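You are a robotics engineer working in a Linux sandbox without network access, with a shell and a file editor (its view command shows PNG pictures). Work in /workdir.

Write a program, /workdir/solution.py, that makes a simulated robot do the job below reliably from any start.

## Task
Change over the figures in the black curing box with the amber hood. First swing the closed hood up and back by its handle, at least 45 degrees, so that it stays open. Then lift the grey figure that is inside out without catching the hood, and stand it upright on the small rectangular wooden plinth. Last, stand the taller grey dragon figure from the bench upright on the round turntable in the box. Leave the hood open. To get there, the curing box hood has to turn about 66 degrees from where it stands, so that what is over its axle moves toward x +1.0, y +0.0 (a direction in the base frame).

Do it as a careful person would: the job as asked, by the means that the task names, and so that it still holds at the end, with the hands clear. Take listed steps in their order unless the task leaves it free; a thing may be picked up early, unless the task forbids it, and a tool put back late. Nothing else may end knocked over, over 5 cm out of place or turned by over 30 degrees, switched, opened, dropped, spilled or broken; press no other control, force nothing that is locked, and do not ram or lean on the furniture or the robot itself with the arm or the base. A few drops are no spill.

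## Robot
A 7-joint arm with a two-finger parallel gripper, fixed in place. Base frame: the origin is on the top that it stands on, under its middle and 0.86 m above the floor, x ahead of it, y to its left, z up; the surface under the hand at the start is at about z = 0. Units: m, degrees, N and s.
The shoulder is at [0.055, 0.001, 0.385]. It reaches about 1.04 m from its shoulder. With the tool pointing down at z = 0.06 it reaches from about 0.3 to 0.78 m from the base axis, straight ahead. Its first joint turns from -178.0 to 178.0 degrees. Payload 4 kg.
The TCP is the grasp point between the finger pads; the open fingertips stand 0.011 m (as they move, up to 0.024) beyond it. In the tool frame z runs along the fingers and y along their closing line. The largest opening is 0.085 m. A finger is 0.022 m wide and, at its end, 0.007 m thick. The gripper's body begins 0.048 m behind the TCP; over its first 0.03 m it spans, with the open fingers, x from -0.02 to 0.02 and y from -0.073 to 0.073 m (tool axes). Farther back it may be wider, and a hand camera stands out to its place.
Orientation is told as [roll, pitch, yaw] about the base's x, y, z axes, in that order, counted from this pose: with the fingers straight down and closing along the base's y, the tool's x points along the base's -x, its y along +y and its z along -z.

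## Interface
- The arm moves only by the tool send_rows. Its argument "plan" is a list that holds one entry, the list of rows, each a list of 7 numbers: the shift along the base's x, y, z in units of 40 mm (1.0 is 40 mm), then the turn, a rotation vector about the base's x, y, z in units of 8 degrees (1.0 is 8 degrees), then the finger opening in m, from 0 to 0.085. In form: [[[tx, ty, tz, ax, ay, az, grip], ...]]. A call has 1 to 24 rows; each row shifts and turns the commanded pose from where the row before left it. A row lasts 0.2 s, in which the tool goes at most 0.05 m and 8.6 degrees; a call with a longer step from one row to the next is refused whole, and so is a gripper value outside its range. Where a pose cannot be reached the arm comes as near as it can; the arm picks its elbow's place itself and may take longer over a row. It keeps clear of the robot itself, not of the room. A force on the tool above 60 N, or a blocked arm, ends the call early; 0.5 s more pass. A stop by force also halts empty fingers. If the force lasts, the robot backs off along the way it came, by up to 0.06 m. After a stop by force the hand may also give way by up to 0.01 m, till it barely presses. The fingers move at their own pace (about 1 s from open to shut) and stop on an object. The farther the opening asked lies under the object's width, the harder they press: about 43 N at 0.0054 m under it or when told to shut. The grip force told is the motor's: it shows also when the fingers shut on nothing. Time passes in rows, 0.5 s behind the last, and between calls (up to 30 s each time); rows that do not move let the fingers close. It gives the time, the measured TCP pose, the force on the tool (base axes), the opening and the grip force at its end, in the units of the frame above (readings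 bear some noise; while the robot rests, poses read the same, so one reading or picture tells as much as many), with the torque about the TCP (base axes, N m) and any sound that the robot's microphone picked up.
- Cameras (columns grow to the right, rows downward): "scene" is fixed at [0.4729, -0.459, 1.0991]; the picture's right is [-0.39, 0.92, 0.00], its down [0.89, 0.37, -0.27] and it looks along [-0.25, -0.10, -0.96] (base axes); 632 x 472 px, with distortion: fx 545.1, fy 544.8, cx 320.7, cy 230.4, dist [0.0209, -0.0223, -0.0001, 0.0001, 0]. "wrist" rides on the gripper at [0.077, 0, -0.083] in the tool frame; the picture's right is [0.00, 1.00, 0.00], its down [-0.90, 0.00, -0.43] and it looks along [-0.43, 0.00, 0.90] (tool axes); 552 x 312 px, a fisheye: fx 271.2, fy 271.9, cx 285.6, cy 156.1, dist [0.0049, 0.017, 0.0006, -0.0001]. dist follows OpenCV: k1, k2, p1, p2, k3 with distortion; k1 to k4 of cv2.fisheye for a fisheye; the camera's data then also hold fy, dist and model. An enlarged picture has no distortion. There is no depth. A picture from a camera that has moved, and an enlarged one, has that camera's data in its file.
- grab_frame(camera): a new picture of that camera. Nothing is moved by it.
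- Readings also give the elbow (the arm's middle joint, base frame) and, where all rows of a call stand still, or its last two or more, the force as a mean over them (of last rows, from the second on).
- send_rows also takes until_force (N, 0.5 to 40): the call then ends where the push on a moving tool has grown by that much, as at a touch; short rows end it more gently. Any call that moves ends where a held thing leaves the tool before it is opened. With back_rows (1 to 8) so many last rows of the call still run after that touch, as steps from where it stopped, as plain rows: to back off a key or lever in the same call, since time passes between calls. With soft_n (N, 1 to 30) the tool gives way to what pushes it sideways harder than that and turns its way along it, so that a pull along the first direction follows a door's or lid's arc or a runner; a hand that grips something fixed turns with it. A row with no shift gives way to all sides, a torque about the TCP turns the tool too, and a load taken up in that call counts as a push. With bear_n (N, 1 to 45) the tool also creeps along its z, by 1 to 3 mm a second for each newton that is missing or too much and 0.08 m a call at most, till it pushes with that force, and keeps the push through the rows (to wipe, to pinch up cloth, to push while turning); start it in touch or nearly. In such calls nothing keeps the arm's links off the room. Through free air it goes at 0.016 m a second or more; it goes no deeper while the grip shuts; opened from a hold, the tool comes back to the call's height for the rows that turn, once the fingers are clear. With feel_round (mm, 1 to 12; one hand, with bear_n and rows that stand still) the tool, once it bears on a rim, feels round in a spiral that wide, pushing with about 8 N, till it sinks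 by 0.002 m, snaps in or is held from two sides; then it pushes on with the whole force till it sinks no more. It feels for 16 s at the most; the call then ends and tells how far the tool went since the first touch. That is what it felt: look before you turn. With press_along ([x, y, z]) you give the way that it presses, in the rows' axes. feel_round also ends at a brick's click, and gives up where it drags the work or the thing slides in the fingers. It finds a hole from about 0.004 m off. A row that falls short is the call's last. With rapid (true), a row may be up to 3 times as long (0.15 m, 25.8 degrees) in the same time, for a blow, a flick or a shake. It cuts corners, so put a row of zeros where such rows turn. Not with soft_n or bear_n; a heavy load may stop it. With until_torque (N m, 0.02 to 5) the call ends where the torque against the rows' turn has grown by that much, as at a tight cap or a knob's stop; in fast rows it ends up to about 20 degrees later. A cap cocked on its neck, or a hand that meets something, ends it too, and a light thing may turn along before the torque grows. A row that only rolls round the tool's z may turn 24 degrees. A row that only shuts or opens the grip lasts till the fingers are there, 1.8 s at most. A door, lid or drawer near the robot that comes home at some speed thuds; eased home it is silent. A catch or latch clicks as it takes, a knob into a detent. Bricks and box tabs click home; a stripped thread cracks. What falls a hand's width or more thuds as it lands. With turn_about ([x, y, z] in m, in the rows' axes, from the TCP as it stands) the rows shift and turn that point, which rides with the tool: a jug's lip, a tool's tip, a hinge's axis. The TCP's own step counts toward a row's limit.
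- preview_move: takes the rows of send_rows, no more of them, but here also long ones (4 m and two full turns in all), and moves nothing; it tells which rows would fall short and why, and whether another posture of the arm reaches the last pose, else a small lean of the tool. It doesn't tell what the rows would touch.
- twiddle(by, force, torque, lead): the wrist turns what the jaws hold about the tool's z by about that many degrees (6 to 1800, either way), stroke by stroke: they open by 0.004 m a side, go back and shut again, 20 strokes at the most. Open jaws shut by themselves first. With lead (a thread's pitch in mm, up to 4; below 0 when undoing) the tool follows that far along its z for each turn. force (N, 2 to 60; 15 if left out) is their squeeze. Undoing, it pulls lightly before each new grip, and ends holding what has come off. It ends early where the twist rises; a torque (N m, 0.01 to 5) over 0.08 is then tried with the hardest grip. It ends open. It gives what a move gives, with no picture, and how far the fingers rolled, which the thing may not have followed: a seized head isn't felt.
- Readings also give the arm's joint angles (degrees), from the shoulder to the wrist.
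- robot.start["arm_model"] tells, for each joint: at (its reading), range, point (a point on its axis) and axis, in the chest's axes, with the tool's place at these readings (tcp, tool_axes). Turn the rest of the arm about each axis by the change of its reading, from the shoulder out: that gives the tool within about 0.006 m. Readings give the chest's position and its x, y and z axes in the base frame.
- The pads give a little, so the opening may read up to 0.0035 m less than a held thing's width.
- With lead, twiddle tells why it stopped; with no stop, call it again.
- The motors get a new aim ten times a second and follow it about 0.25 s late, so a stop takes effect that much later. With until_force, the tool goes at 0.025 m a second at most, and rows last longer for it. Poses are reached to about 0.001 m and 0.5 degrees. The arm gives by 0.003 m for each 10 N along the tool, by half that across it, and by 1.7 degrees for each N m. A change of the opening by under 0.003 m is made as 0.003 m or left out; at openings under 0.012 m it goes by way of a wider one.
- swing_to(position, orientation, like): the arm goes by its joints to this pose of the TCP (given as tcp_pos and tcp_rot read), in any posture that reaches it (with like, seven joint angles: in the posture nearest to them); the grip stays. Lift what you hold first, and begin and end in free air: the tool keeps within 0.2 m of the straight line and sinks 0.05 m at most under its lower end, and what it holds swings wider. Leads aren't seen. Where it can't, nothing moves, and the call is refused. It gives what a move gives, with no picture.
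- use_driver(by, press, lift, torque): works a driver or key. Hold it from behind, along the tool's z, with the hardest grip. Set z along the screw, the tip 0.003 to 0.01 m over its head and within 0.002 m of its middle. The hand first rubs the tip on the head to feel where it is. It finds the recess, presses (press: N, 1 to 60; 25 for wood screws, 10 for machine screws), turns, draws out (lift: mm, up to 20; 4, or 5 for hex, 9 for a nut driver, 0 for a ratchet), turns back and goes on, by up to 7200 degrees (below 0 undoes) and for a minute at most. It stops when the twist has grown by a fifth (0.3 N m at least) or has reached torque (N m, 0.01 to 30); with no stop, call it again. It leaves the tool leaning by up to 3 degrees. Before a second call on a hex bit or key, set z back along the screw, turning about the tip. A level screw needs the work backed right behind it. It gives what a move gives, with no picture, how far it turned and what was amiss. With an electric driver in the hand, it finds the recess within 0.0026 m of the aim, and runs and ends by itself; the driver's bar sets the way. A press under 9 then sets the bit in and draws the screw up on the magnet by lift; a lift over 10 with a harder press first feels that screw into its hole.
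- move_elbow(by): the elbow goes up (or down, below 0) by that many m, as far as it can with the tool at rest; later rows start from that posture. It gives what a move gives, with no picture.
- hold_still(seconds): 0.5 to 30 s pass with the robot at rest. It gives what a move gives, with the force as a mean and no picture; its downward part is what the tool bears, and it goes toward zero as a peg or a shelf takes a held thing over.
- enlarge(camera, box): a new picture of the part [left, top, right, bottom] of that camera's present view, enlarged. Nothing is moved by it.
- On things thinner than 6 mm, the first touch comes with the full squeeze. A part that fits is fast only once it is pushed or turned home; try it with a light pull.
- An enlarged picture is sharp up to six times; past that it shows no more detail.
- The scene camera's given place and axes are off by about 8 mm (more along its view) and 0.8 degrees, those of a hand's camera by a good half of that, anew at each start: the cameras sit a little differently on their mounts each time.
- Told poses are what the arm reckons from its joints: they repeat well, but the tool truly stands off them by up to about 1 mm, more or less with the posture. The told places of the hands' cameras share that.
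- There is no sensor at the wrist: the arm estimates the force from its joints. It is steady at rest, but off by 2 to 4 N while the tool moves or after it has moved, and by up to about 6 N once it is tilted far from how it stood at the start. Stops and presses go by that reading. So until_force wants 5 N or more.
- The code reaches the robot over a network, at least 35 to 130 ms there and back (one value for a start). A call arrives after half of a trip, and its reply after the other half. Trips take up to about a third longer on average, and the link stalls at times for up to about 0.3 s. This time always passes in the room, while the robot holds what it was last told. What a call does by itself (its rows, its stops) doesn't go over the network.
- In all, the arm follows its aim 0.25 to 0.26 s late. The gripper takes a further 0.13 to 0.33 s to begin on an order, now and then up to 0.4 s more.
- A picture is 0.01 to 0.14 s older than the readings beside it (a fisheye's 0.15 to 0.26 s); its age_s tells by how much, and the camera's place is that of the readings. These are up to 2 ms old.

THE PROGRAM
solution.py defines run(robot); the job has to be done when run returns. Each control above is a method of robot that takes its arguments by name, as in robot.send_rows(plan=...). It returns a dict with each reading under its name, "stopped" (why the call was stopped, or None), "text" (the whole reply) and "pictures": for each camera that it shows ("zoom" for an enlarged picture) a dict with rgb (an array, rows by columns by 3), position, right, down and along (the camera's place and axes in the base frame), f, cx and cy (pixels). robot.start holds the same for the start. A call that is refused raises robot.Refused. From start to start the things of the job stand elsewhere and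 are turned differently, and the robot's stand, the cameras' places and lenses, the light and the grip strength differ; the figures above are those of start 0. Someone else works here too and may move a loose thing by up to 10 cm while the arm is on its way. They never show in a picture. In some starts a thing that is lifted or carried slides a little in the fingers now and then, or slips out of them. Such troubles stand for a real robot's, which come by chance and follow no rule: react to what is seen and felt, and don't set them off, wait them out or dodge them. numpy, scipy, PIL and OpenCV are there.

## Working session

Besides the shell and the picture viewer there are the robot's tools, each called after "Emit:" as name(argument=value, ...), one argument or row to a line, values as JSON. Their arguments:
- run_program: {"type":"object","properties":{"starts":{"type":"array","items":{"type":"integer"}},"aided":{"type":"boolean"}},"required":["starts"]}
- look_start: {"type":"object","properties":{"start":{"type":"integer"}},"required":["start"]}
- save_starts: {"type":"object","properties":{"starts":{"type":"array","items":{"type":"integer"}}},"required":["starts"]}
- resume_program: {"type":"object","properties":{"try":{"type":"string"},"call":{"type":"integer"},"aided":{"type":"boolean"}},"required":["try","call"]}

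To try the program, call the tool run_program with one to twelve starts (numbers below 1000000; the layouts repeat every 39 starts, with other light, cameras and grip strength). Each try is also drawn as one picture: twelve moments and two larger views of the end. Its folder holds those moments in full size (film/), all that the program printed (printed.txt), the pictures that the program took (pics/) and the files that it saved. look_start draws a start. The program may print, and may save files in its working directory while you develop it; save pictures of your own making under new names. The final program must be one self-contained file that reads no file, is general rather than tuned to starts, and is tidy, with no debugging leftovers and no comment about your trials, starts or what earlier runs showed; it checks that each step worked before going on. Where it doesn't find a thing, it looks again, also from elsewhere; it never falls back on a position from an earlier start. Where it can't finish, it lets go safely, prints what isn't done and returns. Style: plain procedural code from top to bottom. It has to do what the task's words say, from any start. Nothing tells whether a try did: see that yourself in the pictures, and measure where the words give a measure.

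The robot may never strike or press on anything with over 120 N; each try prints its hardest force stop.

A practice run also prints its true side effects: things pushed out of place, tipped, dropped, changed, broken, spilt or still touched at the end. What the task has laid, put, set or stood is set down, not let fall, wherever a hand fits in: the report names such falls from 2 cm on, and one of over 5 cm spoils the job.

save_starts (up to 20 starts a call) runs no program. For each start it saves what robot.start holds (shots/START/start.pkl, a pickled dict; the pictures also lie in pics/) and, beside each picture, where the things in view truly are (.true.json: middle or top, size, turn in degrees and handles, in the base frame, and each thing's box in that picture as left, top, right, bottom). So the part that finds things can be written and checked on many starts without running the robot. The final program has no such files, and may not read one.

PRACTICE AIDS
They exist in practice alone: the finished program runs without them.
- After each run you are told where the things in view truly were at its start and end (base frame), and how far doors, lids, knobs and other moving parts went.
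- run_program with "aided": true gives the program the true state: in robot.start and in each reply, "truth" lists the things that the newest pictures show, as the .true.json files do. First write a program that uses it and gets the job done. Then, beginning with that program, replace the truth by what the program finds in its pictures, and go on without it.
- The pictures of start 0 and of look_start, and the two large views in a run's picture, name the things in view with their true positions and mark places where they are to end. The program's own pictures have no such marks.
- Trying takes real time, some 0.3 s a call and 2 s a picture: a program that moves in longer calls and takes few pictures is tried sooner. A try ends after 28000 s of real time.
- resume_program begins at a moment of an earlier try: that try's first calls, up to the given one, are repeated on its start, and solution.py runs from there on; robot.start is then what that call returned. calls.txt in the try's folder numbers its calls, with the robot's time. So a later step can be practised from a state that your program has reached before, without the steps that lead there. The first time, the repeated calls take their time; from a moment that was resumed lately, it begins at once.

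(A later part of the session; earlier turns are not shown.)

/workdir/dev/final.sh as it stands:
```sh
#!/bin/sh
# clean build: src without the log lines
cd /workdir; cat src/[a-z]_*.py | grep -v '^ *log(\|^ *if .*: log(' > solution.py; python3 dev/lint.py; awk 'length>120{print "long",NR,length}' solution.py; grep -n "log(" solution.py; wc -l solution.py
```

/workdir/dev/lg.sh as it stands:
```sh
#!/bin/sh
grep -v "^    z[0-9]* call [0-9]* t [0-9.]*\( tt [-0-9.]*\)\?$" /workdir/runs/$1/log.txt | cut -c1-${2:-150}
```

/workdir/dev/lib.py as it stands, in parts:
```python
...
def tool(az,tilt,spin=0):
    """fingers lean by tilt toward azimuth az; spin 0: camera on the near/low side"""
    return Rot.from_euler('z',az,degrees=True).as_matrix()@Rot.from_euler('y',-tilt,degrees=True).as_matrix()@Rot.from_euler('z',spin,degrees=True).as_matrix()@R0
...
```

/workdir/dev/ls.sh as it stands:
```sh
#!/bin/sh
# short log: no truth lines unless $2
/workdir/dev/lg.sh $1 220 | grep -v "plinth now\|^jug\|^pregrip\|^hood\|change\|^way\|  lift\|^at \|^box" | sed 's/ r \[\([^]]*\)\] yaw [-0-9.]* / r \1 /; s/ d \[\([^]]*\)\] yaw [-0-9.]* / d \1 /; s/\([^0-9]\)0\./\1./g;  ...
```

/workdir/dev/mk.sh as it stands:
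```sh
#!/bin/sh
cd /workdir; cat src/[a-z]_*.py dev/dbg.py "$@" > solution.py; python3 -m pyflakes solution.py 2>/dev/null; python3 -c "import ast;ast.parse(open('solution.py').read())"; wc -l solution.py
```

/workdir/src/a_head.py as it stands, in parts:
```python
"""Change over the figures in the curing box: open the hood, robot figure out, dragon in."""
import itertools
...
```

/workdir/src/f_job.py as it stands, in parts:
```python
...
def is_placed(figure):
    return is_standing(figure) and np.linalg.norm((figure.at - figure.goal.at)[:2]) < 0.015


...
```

```bash
cd /workdir; for s in 321 322 323 325 328 334 345 346; do echo "== $s $(cat runs/031_start$s/printed.txt)"; dev/ls.sh 031_start$s | grep -v "^lying\|^end\|^plinth\|^last\|!elbow 2" | sed 's/robot figure/R/; s/dragon/D/; s/^fit //; s/^grasp \[[^]]*\] /g /' | cut -c1-120 | tr '\n' '|'; echo; done
```

```text
== 321 
D [.25 -.59 158.7] .75 1.35|R [.462 -.69 349.5] .71 1.1|g rel 5 [2.04 2.06] [2.04]|closed .0161 39.4| h(.51 .7 t4) h(.8 .8 t4) h(.61 .77 t3) h(.67 .67 t0) h(.93 .93 t0) h(.93 .93 t0)|touch 0 .0161|R [-.003 -.517 -11.55] .78 1.36|D [.249 -.59 154.5] .75 1.37|g rel 178 [2.56 2.61] [2.56]|closed .0389 33.9| h(.9 .9 t0) h(.37 .59 t6) h(.8 .8 t0) h(.68 .68 t0) h(.67 .67 t0)|touch 11 .0184|touch 11 .0184|D [.476 -.689 115.95] .46 .95|R [-.002 -.517 -12.75] .75 1.34|
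== 322 
D [.205 -.624 253.2] .73 1.3|R [.455 -.62 89.25] .72 1.12|g rel 89 [2.33 2.35] [2.33]|closed .0627 34.8| h(.72 .72 t0) h(.67 .67 t0) h(.66 .66 t0) h(.65 .62 t0) h(.78 .78 t0) h(.76 .76 t0)|touch -1 .0627|R [.025 -.612 78.75] .78 1.33|D [.205 -.623 255.0] .72 1.3|g rel 15 [1.82 1.92] [1.82]|closed .03 35.4| h(.68 .68 t0) h(.81 .81 t0) h(.92 .92 t0) h(.47 .66 t1) h(.66 .66 t0) h(.88 .88 t0) h(.73 .73 t0) h(.75 .75 t0)|touch 0 .0297|D [.469 -.64 4.8] .56 .82|R [.025 -.613 78.0] .77 1.31|
== 323 
D [.101 -.703 93.75] .81 1.45|R [.465 -.638 353.25] .76 1.14|g rel 1 [1.51 1.53] [1.51]|closed .016 31.8| h(.55 .78 t2) h(.77 .77 t2) h(.67 .67 t2) h(.65 .72 t4) h(.8 .8 t0)|touch 2 .016|R [.096 -.562 -7.8] .76 1.33|D [.101 -.702 93.75] .82 1.45|g rel 110 [2.49 2.56] [2.49]|closed .0476 26.9| h(.3 .88 t1) h(.96 .96 t1) h(.9 .9 t1) h(.74 .74 t1) h(.75 .75 t1)|touch 0 .0468|D [.468 -.633 104.25] .56 .97|R [.096 -.563 -8.25] .75 1.33|
== 325 
D [.039 -.509 206.7] .79 1.42|R [.466 -.641 -6.0] .76 1.14|g rel 2 [1.7 1.71] [1.7]|closed .0161 38.5| h(.69 .69 t0) h(.77 .77 t0) h(.57 .59 t0) h(.52 .58 t4) h(.75 .75 t0)|touch 0 .0161|R [.1 -.795 327.3] .73 1.3|D [.039 -.509 207.75] .76 1.36|g rel -128 [2.18 2.23] [2.18]|closed .0499 37.7| h(.96 .96 t0) h(.96 .96 t0) h(.89 .89 t0) h(.87 .87 t0) h(.68 .68 t0) h(.72 .72 t0)|touch 1 .0499|D [.465 -.64 208.2] .59 1.07|R [.1 -.795 327.3] .76 1.32|
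== 328 
D [.083 -.53 157.5] .78 1.38|R [.464 -.712 286.05] .58 .96|g rel -30 [4.44 4.59] [4.44]|closed .0161 34.0| h(.27 .49 t9) h(.76 .76 t9) h(.52 .59 t4) h(.57 .62 t4) h(.94 .94 t4) h(.82 .82 t4)|touch 0 .0161|R [.013 -.724 331.5] .79 1.34|D [.083 -.53 157.5] .77 1.39|g rel 14 [2.18 2.22] [2.18]|closed .0299 33.9| h(.52 .7 t5) h(.87 .87 t5) h(.48 .83 t1) h(.74 .74 t1) h(.79 .79 t1) h(.64 .65 t1) h(.74 .74 t1)|touch 1 .0299|D [.466 -.694 358.05] .56 .89|R [.013 -.724 327.45] .77 1.36|
== 334 
D [.13 -.565 1.95] .7 1.28|R [.467 -.691 352.2] .75 1.09|g rel 8 [1.27 1.28] [1.27]|closed .0164 28.7| h(.61 .76 t3) h(.79 .79 t3) h(.68 .68 t0) h(.71 .71 t0)|touch 0 .0164|R [.184 -.692 -10.05] .78 1.31|D [.13 -.565 362.55] .71 1.3|g rel 11 [1.49 1.51] [1.49]|closed .0304 28.9| h(.76 .76 t0) h(.95 .95 t0) h(.45 .73 t2) h(.72 .72 t2)|touch 1 .03|D [.464 -.694 348.45] .61 .95|R [.184 -.692 -8.25] .78 1.31|
== 345 
D [.194 -.847 76.5] .64 1.2|R [.48 -.625 207.45] .66 .98|g rel -161 [2.69 2.77] [2.69]|closed .0159 20.9| h(.61 .7 t4) h(.71 .71 t4) h(.66 .66 t4) h(.7 .7 t3) h(.75 .75 t0)|touch 1 .0159|R [.088 -.57 197.7] .73 1.29|D [.194 -.847 76.8] .62 1.17|g rel -179 [4.18 4.36] [4.18]|closed .0189 21.2| h(.13 .49 t5) h(.8 .8 t5) h(.88 .88 t5) h(.65 .65 t4) h(.63 .73 t1) h(.55 .66 t2) h(.59 .69 t3)|touch -3 .0184|D [.466 -.642 166.95] .45 .86|R [.088 -.57 198.0] .73 1.3|
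== 346 
D [.131 -.685 283.5] .78 1.39|R [.462 -.62 172.8] .7 1.08|g rel -179 [1.66 1.68] [1.66]|closed .016 26.6| h(.59 .79 t0) h(.64 .61 t0) h(.57 .62 t2) h(.63 .7 t2) h(.87 .87 t2)|touch -2 .016|R [.049 -.571 175.2] .72 1.3|D [.131 -.685 284.25] .78 1.38|g rel 64 [2.4 2.4] [2.4]|closed .0491 26.5| h(.89 .89 t0) h(.74 .74 t0) h(.25 .69 t2)|  !stop 144 stopped in row 20: the held thing left the tool; the commanded pose is now the measured on [.1758 -.5072 .09| h(.02 .29 t1)|loose grip .01 [[.17 -.5 .0]]| h(.04 .28 t1)|touch 14 .012|touch 14 .012|D [.174 -.554 266.7] .67 1.19|g rel -129 [1.85 2.14] [1.85]|closed .0489 25.8| h(.19 .94 t3) h(.83 .83 t3) h(.17 .5 t5)|loose grip .021 [[.22 -.6 .0]]|touch -3 .0476|D [.218 -.6 273.75] .76 1.38|g rel 62 [1.98 2.02] [1.98]|closed .0484 26.6| h(.25 .93 t3) h(.76 .76 t3) h(.66 .66 t3) h(.62 .76 t2) h(.84 .84 t2) h(.55 .57 t2) h(.52 .53 t2)|touch 0 .0484|D [.468 -.635 62.25] .67 1.03|R [.049 -.571 172.95] .72 1.32|
```

```bash
cd /workdir; sed -i 's/\[:2\]) < 0.015$/[:2]) < 0.013/' src/f_job.py; grep -n "0.013" src/f_job.py; dev/mk.sh; cat > dev/sum.sh <<'E'
#!/bin/sh
# one compact line per run folder matching $1
cd /workdir; for r in runs/$1*; do r=${r#runs/}; echo "== $r $(cat runs/$r/printed.txt | tail -3)"; dev/ls.sh $r | grep -v "^lying\|^end\|^plinth\|^last\|!elbow 2" | sed 's/robot figure/R/; s/dragon/D/; s/^fit //; s/^grasp \[[^]]*\] rel \([-0-9]*\) .*/g\1/; s/^closed \([.0-9]*\) .*/w\1/; s/ h([-.0-9]* \([-.0-9]*\) t\([0-9]*\))/ \1t\2/g; s/^\([RD]\) \[[^]]*\]/\1/; s/stopped in row.*left the tool.*/LEFT/' | cut -c1-120 | tr '\n' '|'; echo; done
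E
chmod +x dev/sum.sh
```

```text
282:    return is_standing(figure) and np.linalg.norm((figure.at - figure.goal.at)[:2]) < 0.013
1255 solution.py
```

Emit:
run_program(
  starts=[1017,1019,1021,1026,1027,1044,1048,1050],
)

```text
start 1017: the program ran to its end; ended at 225 s after 174 calls; force stops 0; side effects: none; picture: runs/032_start1017/film.png
truly, at the start (base frame, m): curing box hood middle [0.464, -0.64, 0.125], turned to -0.0 degrees (shut 0.0, open 85.0); statue plinth middle [0.182, -0.767, 0.013], turned -56.0 degrees; raw dragon casting middle [0.135, -0.591, 0.053], turned 70.0 degrees; resin casting manual middle [0.533, -0.014, 0.455], turned -90.0 degrees; turntable manual middle [0.54, 0.004, 0.455], turned -90.0 degrees; ultrasonic bath time knob middle [0.39, -0.31, 0.109], turned to 0.0 degrees (shut 0.0, open 60.0); drum tuning manual middle [0.537, 0.022, 0.455], turned -90.0 degrees; ultrasonic bath start button middle [0.392, -0.365, 0.103], slid to -0.0 (shut 0.0, open 0.002); patch wiring manual middle [0.542, 0.04, 0.455], turned -90.0 degrees; room acoustics manual middle [0.532, 0.058, 0.455], turned -90.0 degrees; cleaning tank middle [0.52, -0.37, 0.118], turned 0.0 degrees; mic placement manual middle [0.532, 0.076, 0.455], turned -90.0 degrees; valve data manual middle [0.541, 0.094, 0.455], turned -90.0 degrees
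truly, at the end (base frame, m): curing box hood middle [0.605, -0.64, 0.158], turned to 71.9 degrees (shut 0.0, open 85.0); raw robot casting middle [0.182, -0.768, 0.061], turned 152.0 degrees; statue plinth middle [0.182, -0.767, 0.013], turned -57.0 degrees; raw dragon casting middle [0.466, -0.642, 0.101], turned 64.0 degrees; curing box turntable top top [0.465, -0.64, 0.048], turned -97.0 degrees; water jug middle [0.145, -0.33, 0.073], turned -90.0 degrees; curing box start button middle [0.32, -0.57, 0.043], slid to -0.0 (shut 0.0, open 0.002); ultrasonic bath start button middle [0.392, -0.365, 0.103], slid to -0.0 (shut 0.0, open 0.002); ultrasonic bath time knob middle [0.39, -0.31, 0.109], turned to 0.0 degrees (shut 0.0, open 60.0); cleaning tank middle [0.52, -0.37, 0.118], turned 0.0 degrees; curing box turntable middle [0.465, -0.64, 0.045], turned to 6.6 degrees (shut 0.0, open 360.0)
truly, parts that move: curing box hood turns from 0 (shut) to 85 (open) degrees: -0 at the start, -0 to 73.7 on the way, 71.9 at the end; ultrasonic bath time knob turns from 0 (shut) to 60 (open) degrees: 0 at the start, 0 to 0 on the way, 0 at the end; ultrasonic bath start button slides from 0 (shut) to 2 (open) mm: -0 at the start, -0 to -0 on the way, -0 at the end; curing box start button slides from 0 (shut) to 2 (open) mm: -0 at the start, -0 to -0 on the way, -0 at the end; pickup winder wire spool turns from 0 (shut) to 360 (open) degrees: 0 at the start, 0 to 0 on the way, 0 at the end; paint mixer shake button slides from 0 (shut) to 2 (open) mm: -0 at the start, -0 to -0 on the way, -0 at the end; paint mixer spinning cup turns from 0 (shut) to 360 (open) degrees: 0 at the start, 0 to 0 on the way, 0 at the end; badge press lever turns from 0 (shut) to 35 (open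) degrees: -0 at the start, -0 to -0 on the way, -0 at the end

start 1019: the program ran to its end; ended at 460 s after 334 calls; force stops 0; side effects: none; picture: runs/032_start1019/film.png
truly, at the start (base frame, m): curing box hood middle [0.464, -0.64, 0.125], turned to -0.0 degrees (shut 0.0, open 85.0); statue plinth middle [0.11, -0.724, 0.013], turned -178.0 degrees; raw dragon casting middle [0.153, -0.822, 0.053], turned 5.0 degrees; water jug middle [0.145, -0.33, 0.073], turned -90.0 degrees
truly, at the end (base frame, m): curing box hood middle [0.602, -0.64, 0.159], turned to 70.5 degrees (shut 0.0, open 85.0); raw robot casting middle [0.109, -0.725, 0.061], turned -40.0 degrees; statue plinth middle [0.11, -0.724, 0.013], turned -178.0 degrees; raw dragon casting middle [0.466, -0.64, 0.101], turned 138.0 degrees; curing box turntable top top [0.465, -0.64, 0.048], turned -106.0 degrees; water jug middle [0.145, -0.33, 0.073], turned -90.0 degrees; curing box start button middle [0.32, -0.57, 0.043], slid to -0.0 (shut 0.0, open 0.002); ultrasonic bath start button middle [0.392, -0.365, 0.103], slid to -0.0 (shut 0.0, open 0.002); ultrasonic bath time knob middle [0.39, -0.31, 0.109], turned to 0.0 degrees (shut 0.0, open 60.0); cleaning tank middle [0.52, -0.37, 0.118], turned 0.0 degrees; curing box turntable middle [0.465, -0.64, 0.045], turned to 15.7 degrees (shut 0.0, open 360.0)
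truly, parts that move: curing box hood turns from 0 (shut) to 85 (open) degrees: -0 at the start, -0 to 73 on the way, 70.5 at the end; ultrasonic bath start button slides from 0 (shut) to 2 (open) mm: -0 at the start, -0 to -0 on the way, -0 at the end; ultrasonic bath time knob turns from 0 (shut) to 60 (open) degrees: 0 at the start, 0 to 0 on the way, 0 at the end; curing box start button slides from 0 (shut) to 2 (open) mm: -0 at the start, -0 to -0 on the way, -0 at the end; pickup winder wire spool turns from 0 (shut) to 360 (open) degrees: 0 at the start, 0 to 0 on the way, 0 at the end; paint mixer shake button slides from 0 (shut) to 2 (open) mm: -0 at the start, -0 to -0 on the way, -0 at the end; paint mixer spinning cup turns from 0 (shut) to 360 (open) degrees: 0 at the start, 0 to 0 on the way, 0 at the end; badge press lever turns from 0 (shut) to 35 (open) degrees: -0 at the start, -0 to -0 on the way, -0 at the end

start 1021: the program ran to its end; ended at 242 s after 186 calls; force stops 0; side effects: none; picture: runs/032_start1021/film.png
truly, at the start (base frame, m): curing box hood middle [0.464, -0.64, 0.125], turned to -0.0 degrees (shut 0.0, open 85.0); statue plinth middle [0.034, -0.499, 0.013], turned -25.0 degrees; raw dragon casting middle [0.187, -0.496, 0.053], turned 1.0 degrees; water jug middle [0.145, -0.33, 0.073], turned -90.0 degrees; ultrasonic bath start button middle [0.392, -0.365, 0.103], slid to -0.0 (shut 0.0, open 0.002); ultrasonic bath time knob middle [0.39, -0.31, 0.109], turned to 0.0 degrees (shut 0.0, open 60.0)
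truly, at the end (base frame, m): curing box hood middle [0.604, -0.64, 0.158], turned to 71.5 degrees (shut 0.0, open 85.0); raw robot casting middle [0.034, -0.5, 0.061], turned 161.0 degrees; statue plinth middle [0.034, -0.499, 0.013], turned -25.0 degrees; raw dragon casting middle [0.465, -0.64, 0.101], turned -143.0 degrees; curing box turntable top top [0.465, -0.64, 0.048], turned -95.0 degrees; water jug middle [0.145, -0.33, 0.073], turned -90.0 degrees; curing box start button middle [0.32, -0.57, 0.043], slid to -0.0 (shut 0.0, open 0.002); ultrasonic bath start button middle [0.392, -0.365, 0.103], slid to -0.0 (shut 0.0, open 0.002); ultrasonic bath time knob middle [0.39, -0.31, 0.109], turned to 0.0 degrees (shut 0.0, open 60.0); bright paint pot middle [0.213, -0.77, 0.023], turned 0.0 degrees; cleaning tank middle [0.52, -0.37, 0.118], turned 0.0 degrees; curing box turntable middle [0.465, -0.64, 0.045], turned to 4.9 degrees (shut 0.0, open 360.0)
truly, parts that move: curing box hood turns from 0 (shut) to 85 (open) degrees: -0 at the start, -0 to 73.3 on the way, 71.5 at the end; ultrasonic bath start button slides from 0 (shut) to 2 (open) mm: -0 at the start, -0 to -0 on the way, -0 at the end; ultrasonic bath time knob turns from 0 (shut) to 60 (open) degrees: 0 at the start, 0 to 0 on the way, 0 at the end; curing box start button slides from 0 (shut) to 2 (open) mm: -0 at the start, -0 to -0 on the way, -0 at the end; paint mixer shake button slides from 0 (shut) to 2 (open) mm: -0 at the start, -0 to -0 on the way, -0 at the end; badge press lever turns from 0 (shut) to 35 (open) degrees: -0 at the start, -0 to -0 on the way, -0 at the end; paint mixer spinning cup turns from 0 (shut) to 360 (open) degrees: 0 at the start, 0 to 0 on the way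, 0 at the end; badge press ram slides from 0 (shut) to 87 (open) mm: -0 at the start, -0 to -0 on the way, -0 at the end

start 1026: the program ran to its end; ended at 602 s after 517 calls; force stops 0; side effects: casting tipped; picture: runs/032_start1026/film.png
truly, at the start (base frame, m): curing box hood middle [0.464, -0.69, 0.125], turned to -0.0 degrees (shut 0.0, open 85.0); statue plinth middle [0.218, -0.672, 0.013], turned -157.0 degrees; raw dragon casting middle [0.278, -0.504, 0.053], turned -72.0 degrees; ultrasonic bath time knob middle [0.39, -0.36, 0.109], turned to 0.0 degrees (shut 0.0, open 60.0); water jug middle [0.145, -0.38, 0.073], turned -90.0 degrees; ultrasonic bath start button middle [0.392, -0.415, 0.103], slid to -0.0 (shut 0.0, open 0.002)
truly, at the end (base frame, m): curing box hood middle [0.606, -0.69, 0.157], turned to 72.3 degrees (shut 0.0, open 85.0); raw robot casting middle [0.215, -0.669, 0.061], turned 70.0 degrees; statue plinth middle [0.218, -0.672, 0.013], turned -157.0 degrees; raw dragon casting middle [0.566, -0.649, 0.077], turned 115.0 degrees; curing box turntable top top [0.465, -0.69, 0.048], turned -117.0 degrees; sponge middle [-0.014, -0.82, 0.016]; bright paint pot middle [0.206, -0.82, 0.023], turned 0.0 degrees; bright paint pot middle [0.206, -0.87, 0.023], turned 0.0 degrees; bright paint pot middle [0.206, -0.92, 0.023], turned 0.0 degrees; badge press lever middle [0.348, -1.1, 0.331], turned to -0.0 degrees (shut 0.0, open 35.0); curing box start button middle [0.32, -0.62, 0.043], slid to -0.0 (shut 0.0, open 0.002); badge blank middle [0.185, -1.06, 0.003], turned -90.0 degrees; paint mixer shake button middle [0.415, -0.88, 0.063], slid to -0.0 (shut 0.0, open 0.002); badge press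 ram middle [0.37, -1.1, 0.183], slid to -0.0 (shut 0.0, open 0.087)
truly, parts that move: curing box hood turns from 0 (shut) to 85 (open) degrees: -0 at the start, -0 to 74.1 on the way, 72.3 at the end; ultrasonic bath time knob turns from 0 (shut) to 60 (open) degrees: 0 at the start, 0 to 0 on the way, 0 at the end; ultrasonic bath start button slides from 0 (shut) to 2 (open) mm: -0 at the start, -0 to -0 on the way, -0 at the end; curing box start button slides from 0 (shut) to 2 (open) mm: -0 at the start, -0 to -0 on the way, -0 at the end; paint mixer shake button slides from 0 (shut) to 2 (open) mm: -0 at the start, -0 to -0 on the way, -0 at the end; badge press lever turns from 0 (shut) to 35 (open) degrees: -0 at the start, -0 to -0 on the way, -0 at the end; paint mixer spinning cup turns from 0 (shut) to 360 (open) degrees: 0 at the start, 0 to 0 on the way, 0 at the end; badge press ram slides from 0 (shut) to 87 (open) mm: -0 at the start, -0 to -0 on the way, -0 at the end
Stopped, since the dragon was not found. Not done: stand the dragon on the turntable.

start 1027: the program ran to its end; ended at 242 s after 178 calls; force stops 0; side effects: none; picture: runs/032_start1027/film.png
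truly, at the start (base frame, m): curing box hood middle [0.464, -0.64, 0.125], turned to -0.0 degrees (shut 0.0, open 85.0); statue plinth middle [0.1, -0.795, 0.013], turned -122.0 degrees; raw dragon casting middle [0.039, -0.508, 0.053], turned -153.0 degrees; water jug middle [0.145, -0.33, 0.073], turned -90.0 degrees; ultrasonic bath time knob middle [0.39, -0.31, 0.109], turned to 0.0 degrees (shut 0.0, open 60.0); ultrasonic bath start button middle [0.392, -0.365, 0.103], slid to -0.0 (shut 0.0, open 0.002)
truly, at the end (base frame, m): curing box hood middle [0.606, -0.64, 0.157], turned to 72.6 degrees (shut 0.0, open 85.0); raw robot casting middle [0.108, -0.803, 0.061], turned -35.0 degrees; statue plinth middle [0.1, -0.795, 0.013], turned -122.0 degrees; raw dragon casting middle [0.466, -0.636, 0.101], turned -149.0 degrees; curing box turntable top top [0.465, -0.64, 0.048], turned -88.0 degrees; water jug middle [0.145, -0.33, 0.073], turned -90.0 degrees; curing box start button middle [0.32, -0.57, 0.043], slid to -0.0 (shut 0.0, open 0.002); ultrasonic bath start button middle [0.392, -0.365, 0.103], slid to -0.0 (shut 0.0, open 0.002); ultrasonic bath time knob middle [0.39, -0.31, 0.109], turned to 0.0 degrees (shut 0.0, open 60.0); bright paint pot middle [0.199, -0.77, 0.023], turned 0.0 degrees; cleaning tank middle [0.52, -0.37, 0.118], turned 0.0 degrees; curing box turntable middle [0.465, -0.64, 0.045], turned to -1.9 degrees (shut 0.0, open 360.0)
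truly, parts that move: curing box hood turns from 0 (shut) to 85 (open) degrees: -0 at the start, -0 to 74.4 on the way, 72.6 at the end; ultrasonic bath time knob turns from 0 (shut) to 60 (open) degrees: 0 at the start, 0 to 0 on the way, 0 at the end; ultrasonic bath start button slides from 0 (shut) to 2 (open) mm: -0 at the start, -0 to -0 on the way, -0 at the end; curing box start button slides from 0 (shut) to 2 (open) mm: -0 at the start, -0 to -0 on the way, -0 at the end; pickup winder wire spool turns from 0 (shut) to 360 (open) degrees: 0 at the start, 0 to 0 on the way, 0 at the end; paint mixer shake button slides from 0 (shut) to 2 (open) mm: -0 at the start, -0 to -0 on the way, -0 at the end; badge press lever turns from 0 (shut) to 35 (open) degrees: -0 at the start, -0 to -0 on the way, -0 at the end; paint mixer spinning cup turns from 0 (shut) to 360 (open) degrees: 0 at the start, 0 to 0 on the way, 0 at the end

start 1044: the program ran to its end; ended at 259 s after 188 calls; force stops 0; side effects: none; picture: runs/032_start1044/film.png
truly, at the start (base frame, m): curing box hood middle [0.464, -0.64, 0.125], turned to -0.0 degrees (shut 0.0, open 85.0); statue plinth middle [0.042, -0.505, 0.013], turned -90.0 degrees; raw dragon casting middle [0.19, -0.527, 0.053], turned -146.0 degrees; water jug middle [0.145, -0.33, 0.073], turned -90.0 degrees
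truly, at the end (base frame, m): curing box hood middle [0.608, -0.64, 0.156], turned to 73.4 degrees (shut 0.0, open 85.0); raw robot casting middle [0.045, -0.502, 0.061], turned 156.0 degrees; statue plinth middle [0.042, -0.505, 0.013], turned -91.0 degrees; raw dragon casting middle [0.467, -0.64, 0.101], turned 8.0 degrees; curing box turntable top top [0.465, -0.64, 0.048], turned -80.0 degrees; water jug middle [0.145, -0.33, 0.073], turned -90.0 degrees; curing box start button middle [0.32, -0.57, 0.043], slid to -0.0 (shut 0.0, open 0.002); ultrasonic bath start button middle [0.392, -0.365, 0.103], slid to -0.0 (shut 0.0, open 0.002); ultrasonic bath time knob middle [0.39, -0.31, 0.109], turned to 0.0 degrees (shut 0.0, open 60.0); bright paint pot middle [0.239, -0.77, 0.023], turned 0.0 degrees; cleaning tank middle [0.52, -0.37, 0.118], turned 0.0 degrees; curing box turntable middle [0.465, -0.64, 0.045], turned to -9.6 degrees (shut 0.0, open 360.0); sponge middle [0.019, -0.77, 0.016]
truly, parts that move: curing box hood turns from 0 (shut) to 85 (open) degrees: -0 at the start, -0 to 74.8 on the way, 73.4 at the end; ultrasonic bath start button slides from 0 (shut) to 2 (open) mm: -0 at the start, -0 to -0 on the way, -0 at the end; ultrasonic bath time knob turns from 0 (shut) to 60 (open) degrees: 0 at the start, 0 to 0 on the way, 0 at the end; curing box start button slides from 0 (shut) to 2 (open) mm: -0 at the start, -0 to -0 on the way, -0 at the end; paint mixer shake button slides from 0 (shut) to 2 (open) mm: -0 at the start, -0 to -0 on the way, -0 at the end; badge press lever turns from 0 (shut) to 35 (open) degrees: -0 at the start, -0 to -0 on the way, -0 at the end; paint mixer spinning cup turns from 0 (shut) to 360 (open) degrees: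 0 at the start, 0 to 0 on the way, 0 at the end; badge press ram slides from 0 (shut) to 87 (open) mm: -0 at the start, -0 to -0 on the way, -0 at the end

start 1048: the program ran to its end; ended at 254 s after 191 calls; force stops 0; side effects: none; picture: runs/032_start1048/film.png
truly, at the start (base frame, m): curing box hood middle [0.464, -0.64, 0.125], turned to -0.0 degrees (shut 0.0, open 85.0); statue plinth middle [0.049, -0.572, 0.013], turned -174.0 degrees; raw dragon casting middle [0.13, -0.687, 0.053], turned -76.0 degrees; water jug middle [0.145, -0.33, 0.073], turned -90.0 degrees
truly, at the end (base frame, m): curing box hood middle [0.606, -0.64, 0.157], turned to 72.4 degrees (shut 0.0, open 85.0); raw robot casting middle [0.049, -0.572, 0.061], turned 172.0 degrees; statue plinth middle [0.049, -0.572, 0.013], turned -174.0 degrees; raw dragon casting middle [0.464, -0.64, 0.101], turned 64.0 degrees; curing box turntable top top [0.465, -0.64, 0.048], turned -98.0 degrees; water jug middle [0.145, -0.33, 0.073], turned -90.0 degrees; curing box start button middle [0.32, -0.57, 0.043], slid to -0.0 (shut 0.0, open 0.002); ultrasonic bath start button middle [0.392, -0.365, 0.103], slid to -0.0 (shut 0.0, open 0.002); ultrasonic bath time knob middle [0.39, -0.31, 0.109], turned to 0.0 degrees (shut 0.0, open 60.0); bright paint pot middle [0.245, -0.77, 0.023], turned 0.0 degrees; cleaning tank middle [0.52, -0.37, 0.118], turned 0.0 degrees; curing box turntable middle [0.465, -0.64, 0.045], turned to 7.7 degrees (shut 0.0, open 360.0); sponge middle [0.025, -0.77, 0.016]
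truly, parts that move: curing box hood turns from 0 (shut) to 85 (open) degrees: -0 at the start, -0 to 74 on the way, 72.4 at the end; ultrasonic bath start button slides from 0 (shut) to 2 (open) mm: -0 at the start, -0 to -0 on the way, -0 at the end; ultrasonic bath time knob turns from 0 (shut) to 60 (open) degrees: 0 at the start, 0 to 0 on the way, 0 at the end; curing box start button slides from 0 (shut) to 2 (open) mm: -0 at the start, -0 to -0 on the way, -0 at the end; paint mixer shake button slides from 0 (shut) to 2 (open) mm: -0 at the start, -0 to -0 on the way, -0 at the end; badge press lever turns from 0 (shut) to 35 (open) degrees: -0 at the start, -0 to -0 on the way, -0 at the end; paint mixer spinning cup turns from 0 (shut) to 360 (open) degrees: 0 at the start, 0 to 0 on the way, 0 at the end; badge press ram slides from 0 (shut) to 87 (open) mm: -0 at the start, -0 to -0 on the way, -0 at the end

start 1050: the program ran to its end; ended at 260 s after 196 calls; force stops 0; side effects: none; picture: runs/032_start1050/film.png
truly, at the start (base frame, m): curing box hood middle [0.464, -0.64, 0.125], turned to -0.0 degrees (shut 0.0, open 85.0); statue plinth middle [0.167, -0.864, 0.013], turned -103.0 degrees; raw dragon casting middle [0.044, -0.757, 0.053], turned 10.0 degrees; ultrasonic bath start button middle [0.392, -0.365, 0.103], slid to -0.0 (shut 0.0, open 0.002); ultrasonic bath time knob middle [0.39, -0.31, 0.109], turned to 0.0 degrees (shut 0.0, open 60.0); water jug middle [0.145, -0.33, 0.073], turned -90.0 degrees; cleaning tank middle [0.52, -0.37, 0.118], turned 0.0 degrees; curing box start button middle [0.32, -0.57, 0.043], slid to -0.0 (shut 0.0, open 0.002)
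truly, at the end (base frame, m): curing box hood middle [0.606, -0.64, 0.157], turned to 72.6 degrees (shut 0.0, open 85.0); raw robot casting middle [0.169, -0.863, 0.061], turned -10.0 degrees; statue plinth middle [0.167, -0.864, 0.013], turned -103.0 degrees; raw dragon casting middle [0.466, -0.642, 0.101], turned 32.0 degrees; curing box turntable top top [0.465, -0.64, 0.048], turned -87.0 degrees; water jug middle [0.145, -0.33, 0.073], turned -90.0 degrees; curing box start button middle [0.32, -0.57, 0.043], slid to -0.0 (shut 0.0, open 0.002); ultrasonic bath start button middle [0.392, -0.365, 0.103], slid to -0.0 (shut 0.0, open 0.002); ultrasonic bath time knob middle [0.39, -0.31, 0.109], turned to 0.0 degrees (shut 0.0, open 60.0); cleaning tank middle [0.52, -0.37, 0.118], turned 0.0 degrees; curing box turntable middle [0.465, -0.64, 0.045], turned to -3.3 degrees (shut 0.0, open 360.0)
truly, parts that move: curing box hood turns from 0 (shut) to 85 (open) degrees: -0 at the start, -0 to 74.2 on the way, 72.6 at the end; ultrasonic bath start button slides from 0 (shut) to 2 (open) mm: -0 at the start, -0 to -0 on the way, -0 at the end; ultrasonic bath time knob turns from 0 (shut) to 60 (open) degrees: 0 at the start, 0 to 0 on the way, 0 at the end; curing box start button slides from 0 (shut) to 2 (open) mm: -0 at the start, -0 to -0 on the way, -0 at the end; paint mixer shake button slides from 0 (shut) to 2 (open) mm: -0 at the start, -0 to -0 on the way, -0 at the end; badge press lever turns from 0 (shut) to 35 (open) degrees: -0 at the start, -0 to -0 on the way, -0 at the end; paint mixer spinning cup turns from 0 (shut) to 360 (open) degrees: 0 at the start, 0 to 0 on the way, 0 at the end; badge press ram slides from 0 (shut) to 87 (open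) mm: -0 at the start, -0 to -0 on the way, -0 at the end
```

```bash
cd /workdir; dev/sum.sh 032 | head -150; ls runs 2>/dev/null | tail; ls
```

```text
== 032_start1017 
D .76 1.38|R .72 1.09|g-178|w.016| .79t1 .72t1 .65t1 .62t0 .69t0|touch 0 .016|R .74 1.3|D .78 1.39|g62|w.0491| .97t0 .94t0 .88t0 .72t0 .77t0|touch 1 .0491|D .64 1.02|R .73 1.3|
== 032_start1019 
D .61 1.13|R .63 .98|g-91|w.0624| .97t0 .81t0|  !stop 79 LEFT| .43t16 .67t17|loose grip -.016 [[.35 -.66 .04]]| .79t15|touch 29 .0168|touch 29 .0164|R .8 1.06|g1|w.016| .67t3 .8t3 .38t19 .73t2|loose grip .019 [[.21 -.7 .0]]|touch -6 .0164|R .71 1.28|g1|w.016| .93t0 .89t0 .57t17 .74t0|touch -2 .016|R .74 1.29|D .62 1.22|g114|w.0476| .83t1|  !stop 232 LEFT| .66t5|  !stop 235 LEFT|D .66 1.3|g174|w.0183| .76t5 .89t5|  !stop 281 LEFT| .64t11 .74t9 .72t3 .84t3 .91t3 .76t5 .75t3|touch 0 .0052|D .47 .91|R .76 1.33|
== 032_start1021 
D .74 1.34|R .71 1.06|g-180|w.0247| .84t0 .66t2 .69t2 .66t0 .93t0 .87t0 .89t0|touch -1 .0161|R .72 1.3|D .73 1.34|g-128|w.0499| .95t0 .88t0 .77t1 .87t1 .78t1 .8t1|touch -1 .0497|D .55 1.02|R .73 1.29|
== 032_start1026 Stopped, since the dragon was not found. Not done: stand the dragon on the turntable.
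D .81 1.37|R .7 1.13|g87|w.0625| .97t0 .81t0 .64t7 .75t0|touch 0 .0625|R .73 1.29|D .81 1.37|g-113|w.0484| .94t0 .85t0|  !stop 134 LEFT|D .7 1.29|g-98|D .72 1.26|g-82|w.0259| .69t6 .9t6 .71t4|  !stop 209 LEFT|D .16 .41|D .2 .42|D .1 .33|D .15 .4|D .25 .44|D .24 .41|D .4 .6|D .44 .58|D .39 .6|D .15 .39|D .17 .53|D .14 .31|D .07 .42|D .39 .47|D .18 .39|D .2 .4|D .21 .4|D .29 .45|D .15 .34|D .29 .5|D .3 .51|D .4 .6|D .28 .53|D .46 .59|D .24 .4|D .13 .51|D .08 .32|D .08 .45|D .35 .43|D .21 .43|D .14 .36|
== 032_start1027 
D .77 1.38|R .72 1.03|g1|w.0159| .68t0 .71t0 .64t3 .52t13 .66t12|touch -1 .0165|R .77 1.3|D .77 1.37|g-126|w.05| .79t0 .95t0 .9t0 .86t0 .67t0 .73t0|touch 0 .0491|D .56 1.0|R .74 1.29|
== 032_start1044 
D .82 1.41|R .75 1.13|g158|w.016| .63t5 .83t5 .66t5 .71t5 .91t0 .9t0|touch 3 .016|R .79 1.38|D .78 1.37|g12|w.0296| .89t1 .75t1 .66t2 .87t2 .83t2 .72t2 .68t2|touch 0 .0296|D .6 .92|R .8 1.38|
== 032_start1048 
D .79 1.38|R .72 1.14|g179|w.016| .71t0 .73t0 .69t0 .69t0 .88t0|touch 0 .016|R .73 1.32|D .79 1.37|g62|w.0491| .8t0 .79t0 .9t1 .76t0 .8t1 .89t1 .76t0 .73t0 .76t0|touch 0 .0491|D .65 1.03|R .74 1.31|
== 032_start1050 
D .77 1.39|R .73 1.13|g108|w.0625| .71t0 .71t0 .74t0 .74t0 .68t0 .7t0 .67t0 .89t0 .75t0|touch 0 .0625|R .65 1.1|D .8 1.43|g61|w.0495| .93t0 .89t0 .74t0 .87t0 .69t0 .77t0|touch 0 .0493|D .58 .99|R .65 1.05|
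031_start345
031_start346
032_start1017
032_start1019
032_start1021
032_start1026
032_start1027
032_start1044
032_start1048
032_start1050
dev
pics
runs
shots
solution.py
src
start0
```

```bash
cd /workdir; cat src/f_job.py
```

```text
# ---------------------------------------------------------------- the job

def box_pose(pose):
    return pose_of(room.box.at + room.box.axes @ pose[:3], np.add(pose[3:], room.box_yaw * UP))


def is_at(pose, slack=0.005):
    gap = np.abs(hand.pose - pose)
    return gap[:3].max() < slack and gap[3:].max() < 4


def high(pose):
    """The pose at the height for travelling, drawn toward the shoulder if it is out of reach there."""
    pose = raised(pose, max(0.0, TRAVEL_HEIGHT - pose[2]))
    arm = backed(pose, WRIST_BACK)[:3] - hand.shoulder
    excess = np.linalg.norm(arm[:2]) - np.sqrt(LONGEST_ARM ** 2 - arm[2] ** 2)
    return pose - max(0.0, excess) * np.r_[unit(arm[:2]), 0, 0, 0, 0]


def travel_way(pose):
    """Up, across and down. Wide turns are made upright over the middle of the bench."""
    way = [high(hand.pose), high(pose), pose]
    if abs(pose[5] - hand.pose[5]) > 100:
        way[1:1] = [np.r_[box_pose(REST)[:5], yaw] for yaw in (hand.pose[5], pose[5])]
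    return way


def travel(pose):
    for _ in range(3):
        keep_elbow_up()
        if not move(*travel_way(pose)):
            return
    raise RuntimeError("the arm's way is blocked")


def look_from(poses):
    views = []
    for pose in poses:
        travel(box_pose(pose))
        views.append(take_view())
    return views


def set_box(pose):
    room.box, room.box_yaw = flat_body(pose), pose[2]


def rough_box():
    """Look for the box with the scene camera, then with the wrist camera from round the robot."""
    rows, columns = hand.robot.start["pictures"]["scene"]["rgb"].shape[:2]
    for swing in (0, -35, -35, 35, 35, 35, 35):
        if swing:
            toward = bearing(hand.pose) + swing
            move(pose_of(turned(yaw=toward) @ [0.42, 0, 0.5], [0, -10, toward + 15]))
        scene = make_view(hand.robot.enlarge(camera="scene", box=[0, 0, columns, rows])["pictures"]["zoom"])
        found = spot_box(scene) or spot_box(take_view())
        if found:
            return found[0]
    raise RuntimeError("the curing box was not found")


def find_box():
    """Place the box exactly, and learn from the same views how the wrist camera sits."""
    for _ in range(2):
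        rough = rough_box()
        set_box(rough)
        hand.lens.error = np.zeros(6)
        views = look_from(BENCH_LOOKS + BOX_LOOKS)
        hand.lens.error = mounting_error(views)
        pose, rating = fit_box([shifted(view, hand.lens.error) for view in views], rough)
        log("box", pose.round(3), round(rating, 2), (hand.lens.error * 1000).round())
        if rating > 0.6:
            return set_box(pose)
    raise RuntimeError("the curing box was not seen clearly")


def hood_is_open():
    for poses in ([HOOD_LOOK], [BOX_LOOKS[-1], BENCH_LOOKS[-1], HOOD_LOOK]):
        room.hood_angle, rating = fit_hood(look_from(poses))
        log("hood", round(room.hood_angle, 1), round(rating, 2))
        if rating > 0.4:
            return room.hood_angle > HOOD_OPEN
    raise RuntimeError("the hood was not seen clearly")


def handle_pose(angle):
    """The hand comes from the side, so that one attitude serves the whole swing."""
    tool = room.box.axes @ turned(pitch=-22) @ turned(roll=-41) @ turned(yaw=90) * [-1, 1, -1]
    bar = room.box.at + room.box.axes @ (HINGE + turned(pitch=angle) @ (HANDLE - HINGE))
    return backed(pose_of(bar, angles_of(tool)), 0.015)


def open_hood():
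    for _ in range(4):
        if hood_is_open():
            return
        angle = room.hood_angle if room.hood_angle > 3 else 0.0
        grasp = handle_pose(angle)
        hand.grip = 0.028
        travel(backed(grasp, 0.075))
        move(grasp, step=0.01, until_force=8)
        if is_at(grasp):
            set_grip(0.0)
            if 0.003 < hand.width < 0.012:
                move(*[handle_pose(a) for a in np.linspace(angle, HOOD_SWING, 25)[1:]])
            set_grip(0.018)
        move(backed(hand.pose, 0.06), step=0.015)
        move(np.r_[room.box.at + room.box.axes @ BESIDE_HOOD, grasp[3:]])
        set_grip(OPEN)
    if not hood_is_open():
        raise RuntimeError("the hood would not open")


def survey_bench():
    """Find the plinth, the jug and the small things in the way, and give the views."""
    views = []
    for poses in (BENCH_LOOKS, BOX_LOOKS + [np.add(pose, [0.04, -0.04, -0.03, 0, 0, 15]) for pose in BENCH_LOOKS]):
        views += look_from(poses)
        plinth, rating = fit_plinth(views, bench_cells(0.012))
        log("plinth", plinth.at.round(3), round(rating, 2))
        if rating > 0.52:
            vars(room.plinth).update(vars(plinth))
            jug, rating = fit_jug(views)
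            log("jug", jug.at.round(3), jug.axes[:2, 0].round(1), round(rating, 2))
            room.jug = jug if rating > 0.5 else None
            room.clutter = find_clutter(views)
            return views
    raise RuntimeError("the plinth was not found")


def look_down(place, flip):
    """Three close views from above, for stereo. Over the box they keep before the raised hood."""
    place = on_level(place, level(place))
    under_hood = within(place, room.box, BOX_SIZE, BOX_MIDDLE) * np.clip(local(place, room.box)[0] + 0.06, 0, 0.1)
    views = []
    for offset in circle(-0.033 if flip else 0.033, 3):
        over = pose_above(place - under_hood * room.box.axes[:, 0], 10 - 200 * under_hood)
        travel(over + np.r_[offset, 0, 0, 0])
        views.append(take_view(place + 0.03 * UP, 0.14))
    return views


def likely_places(figure):
    """Where the figure is expected, then whatever else stands on the bench and the box's top, nearest first."""
    box_top = placed(grid([-0.12, 0], [-0.05, 0.05], [0.0]), room.box.at, room.box.axes)
    cells = np.concatenate([map_cells()[1][room.clutter], box_top.repeat(20, 0)])
    cells = cells[within(cells, room.box, BENCH_SIZE, BENCH_MIDDLE) & near_enough(cells)]
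    places = [spine(figure)[1]]
    while len(cells) and len(places) < 15:
        nearest = cells[np.linalg.norm(cells - places[0], axis=1).argmin()]
        places.append(cells[np.linalg.norm(cells - nearest, axis=1) < 0.06].mean(0))
        cells = cells[np.linalg.norm(cells - places[-1], axis=1) > 0.06]
    return places


def find_figure(figure, places, flip=False):
    """Look at these places in turn until the figure is seen, with flip from other sides. Says whether it was."""
    for place in places:
        views = look_down(place, flip)
        follow_plinth(views)
        found = fit_figure(figure, views, place)
        if found and np.linalg.norm((found.at - place)[:2]) > 0.055:
            found = fit_figure(figure, look_down(found.at, flip), found.at)
        if found:
            vars(figure).update(vars(found))
            return True
    return False


def first_guess(views):
    """Where the bench's views show a round black base."""
    def score(places, scale):
        return base_match(views, on_level(places, 0.0), np.eye(3), scale)

    return on_level(best_fit(score, bench_cells(0.006)[:, :2], [0.006, 0.006], 0.004)[0], 0.0)


def has_moved(figure):
    """A last look, from the stand-off, for the rim of the figure's base, which shows best on the light bench."""
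    view = take_view(figure.at, 0.08)
    feet = body(on_level(grid(*around(figure.at, 0.006, 0.001)), figure.at[2]), figure.axes)
    rating = (rim_match([view], feet, 0.0, 0.0015) + rim_match([view], feet, BASE_HEIGHT, 0.0015)).max()
    log("last look", round(rating, 2))
    return rating < (0.5 if figure.at[2] < 0.01 and not figure.tried else 0.15)


def is_holding():
    return hand.grip == 0 and hand.width > 0.004 and hand.squeeze > 5


def let_go():
    set_grip(OPEN)
    hand.load = None
    move(backed(hand.pose, STAND_OFF), step=0.015)


def pick_up(figure, spots):
    """Grip the figure. Says whether it is held."""
    poses, costs = grasp_poses(figure, spots)
    untried = (pose for pose in poses[costs < 25] if not any(
        np.abs((pose - tried) * [1000, 1000, 1000, 1, 1, 1]).max() < 10 for tried in figure.tried))
    grasp = next((pose for pose in untried if in_reach(travel_way(way_in(pose)[0]) + way_in(pose))), None)
    if grasp is None:
        raise RuntimeError(f"there is no room to take the {figure.name}")
    log("grasp", grasp.round(3), "rel", round((np.degrees(np.arctan2(figure.axes[1, 0], figure.axes[0, 0])) - grasp[5] + 180) % 360 - 180), costs[:2].round(2), costs[[np.array_equal(p, grasp) for p in poses]].round(2))
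    travel(way_in(grasp)[0])
    ready = not move(backed(grasp, STAND_OFF), step=0.02) and not has_moved(figure)
    figure.tried.append(grasp)
    if not ready:
        return False
    move(grasp, step=0.008, until_force=7)
    if is_at(grasp):
        figure.last_seen = take_view(), body(figure.at, figure.axes)
        log("pregrip", figure.name, figure.at.round(4), figure.axes.round(3))
        set_grip(0.0)
        log("closed", hand.width, hand.squeeze)
        if is_holding() and follow_held(figure, take_view(), lifted=False):
            hand.load = figure
            return True
    let_go()
    return False


def touch_down(height):
    """Lower the hand until what it holds bears on something, which is expected at this height."""
    for _ in range(2):
        move(raised(hand.pose, level(hand.pose[:3]) + 0.01 - hand.pose[2]), step=0.0025, until_force=6)
        log("touch", round(1000 * (hand.pose[2] - height)), hand.width)
        if hand.pose[2] < height + 0.005 or not is_holding():
            break


def carry(figure, spots):
    """Carry the gripped figure to one of the spots, leg by leg, and set it down.

    If it has shifted much in the fingers, it is set down nearby, to be gripped anew.
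    """
    held = gripped = in_tool(figure, hand.pose)
    move(raised(hand.pose, CARRY_GAP), step=0.006)
    for legs_left in range(14, -1, -1):
        view = take_view()
        vars(figure).update(vars(in_room(held, hand.pose)))
        log("at", hand.pose.round(3), hand.width, round(hand.squeeze))
        if not is_holding():
            return let_go()
        recognised = follow_held(figure, view, lifted=True)
        held = in_tool(figure, hand.pose)
        slide = local(np.zeros(3), held)[2] - local(np.zeros(3), gripped)[2]
        if spots is None and (not recognised or slide > 0.016 or held.axes[:, 2] @ gripped.axes[:, 2] < 0.94):
            spots = free_spots(figure)
            log("loose grip", round(slide, 3), spots[:1].round(2))
        if figure.goal is room.plinth and follow_plinth([view]):
            map_room(figure)
        ends = set_down_poses(held, hand.pose, figure.goal.at[None] if spots is None else spots)[0]
        gaps = np.abs(ends[:8] - hand.pose)
        there = (gaps[:, :2].max(1) < (0.005 if spots is None else 0.02)) & (gaps[:, 3:].max(1) < 9)
        if there.any() or not legs_left:
            break
        ways = (carry_way(figure, held, ends[k:k + 2]) for k in range(0, 24, 2))
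        leg = next((way[:count] for way, count in ways if in_reach(way)), None)
        if leg is None:
            break
        keep_elbow_up()
        move(*leg, step=0.02)
    touch_down(ends[there.argmax(), 2] if there.any() else hand.pose[2] - figure.at[2] + level(figure.at))
    figure.tried.clear()
    let_go()


def follow_plinth(views):
    """Says whether these views show that the plinth has been moved, and notes its new place."""
    plinth, rating = fit_plinth(views, grid(*around(room.plinth.at, 0.11, 0.012), [0.0]))
    moved = rating > 0.5 and np.linalg.norm(plinth.at - room.plinth.at) > 0.006
    if rating > 0.4: log("  plinth now", (1000 * (plinth.at - room.plinth.at)).round(), round(rating, 2))
    if moved:
        vars(room.plinth).update(vars(plinth))
    return moved


def is_placed(figure):
    return is_standing(figure) and np.linalg.norm((figure.at - figure.goal.at)[:2]) < 0.013


def put_in_place(figure):
    """Move the figure until a look shows it upright in its place. If it has fallen, stand it up first."""
    for _ in range(8):
        if not find_figure(figure, likely_places(figure)):
            survey_bench()
            if not find_figure(figure, likely_places(figure), flip=True):
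                raise RuntimeError(f"the {figure.name} was not found")
        if is_placed(figure):
            return
        map_room(figure)
        spots = None if is_standing(figure) else free_spots(figure)
        if pick_up(figure, figure.goal.at[None] if spots is None else spots):
            carry(figure, spots)
            if is_placed(figure) and find_figure(figure, [figure.at]) and is_placed(figure):
                return
        survey_bench()
    raise RuntimeError(f"the {figure.name} could not be set in its place")


def run(robot):
    begin(robot)
    to_do = ["open the hood", "stand the robot figure on the plinth", "stand the dragon on the turntable"]
    try:
        find_box()
        open_hood()
        to_do.pop(0)
        views = survey_bench()
        robot_figure = SimpleNamespace(**ROBOT, at=room.box.at, axes=np.eye(3), goal=room.plinth, tried=[])
        dragon = SimpleNamespace(**DRAGON, at=first_guess(views), axes=np.eye(3), goal=room.box, tried=[])
        room.figures = [robot_figure, dragon]
        find_figure(dragon, likely_places(dragon))
        put_in_place(robot_figure)
        to_do.pop(0)
        survey_bench()
        put_in_place(dragon)
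        to_do = ["make sure that the robot figure still stands and the hood is still open"]
        put_in_place(robot_figure)
        open_hood()
        travel(box_pose(REST))
    except (RuntimeError, robot.Refused) as problem:
        if hand.load:
            touch_down(hand.pose[2] - CARRY_GAP)
        if hand.grip == 0:
            let_go()
        print(f"Stopped, since {problem}. Not done: {'; '.join(to_do)}.")
```

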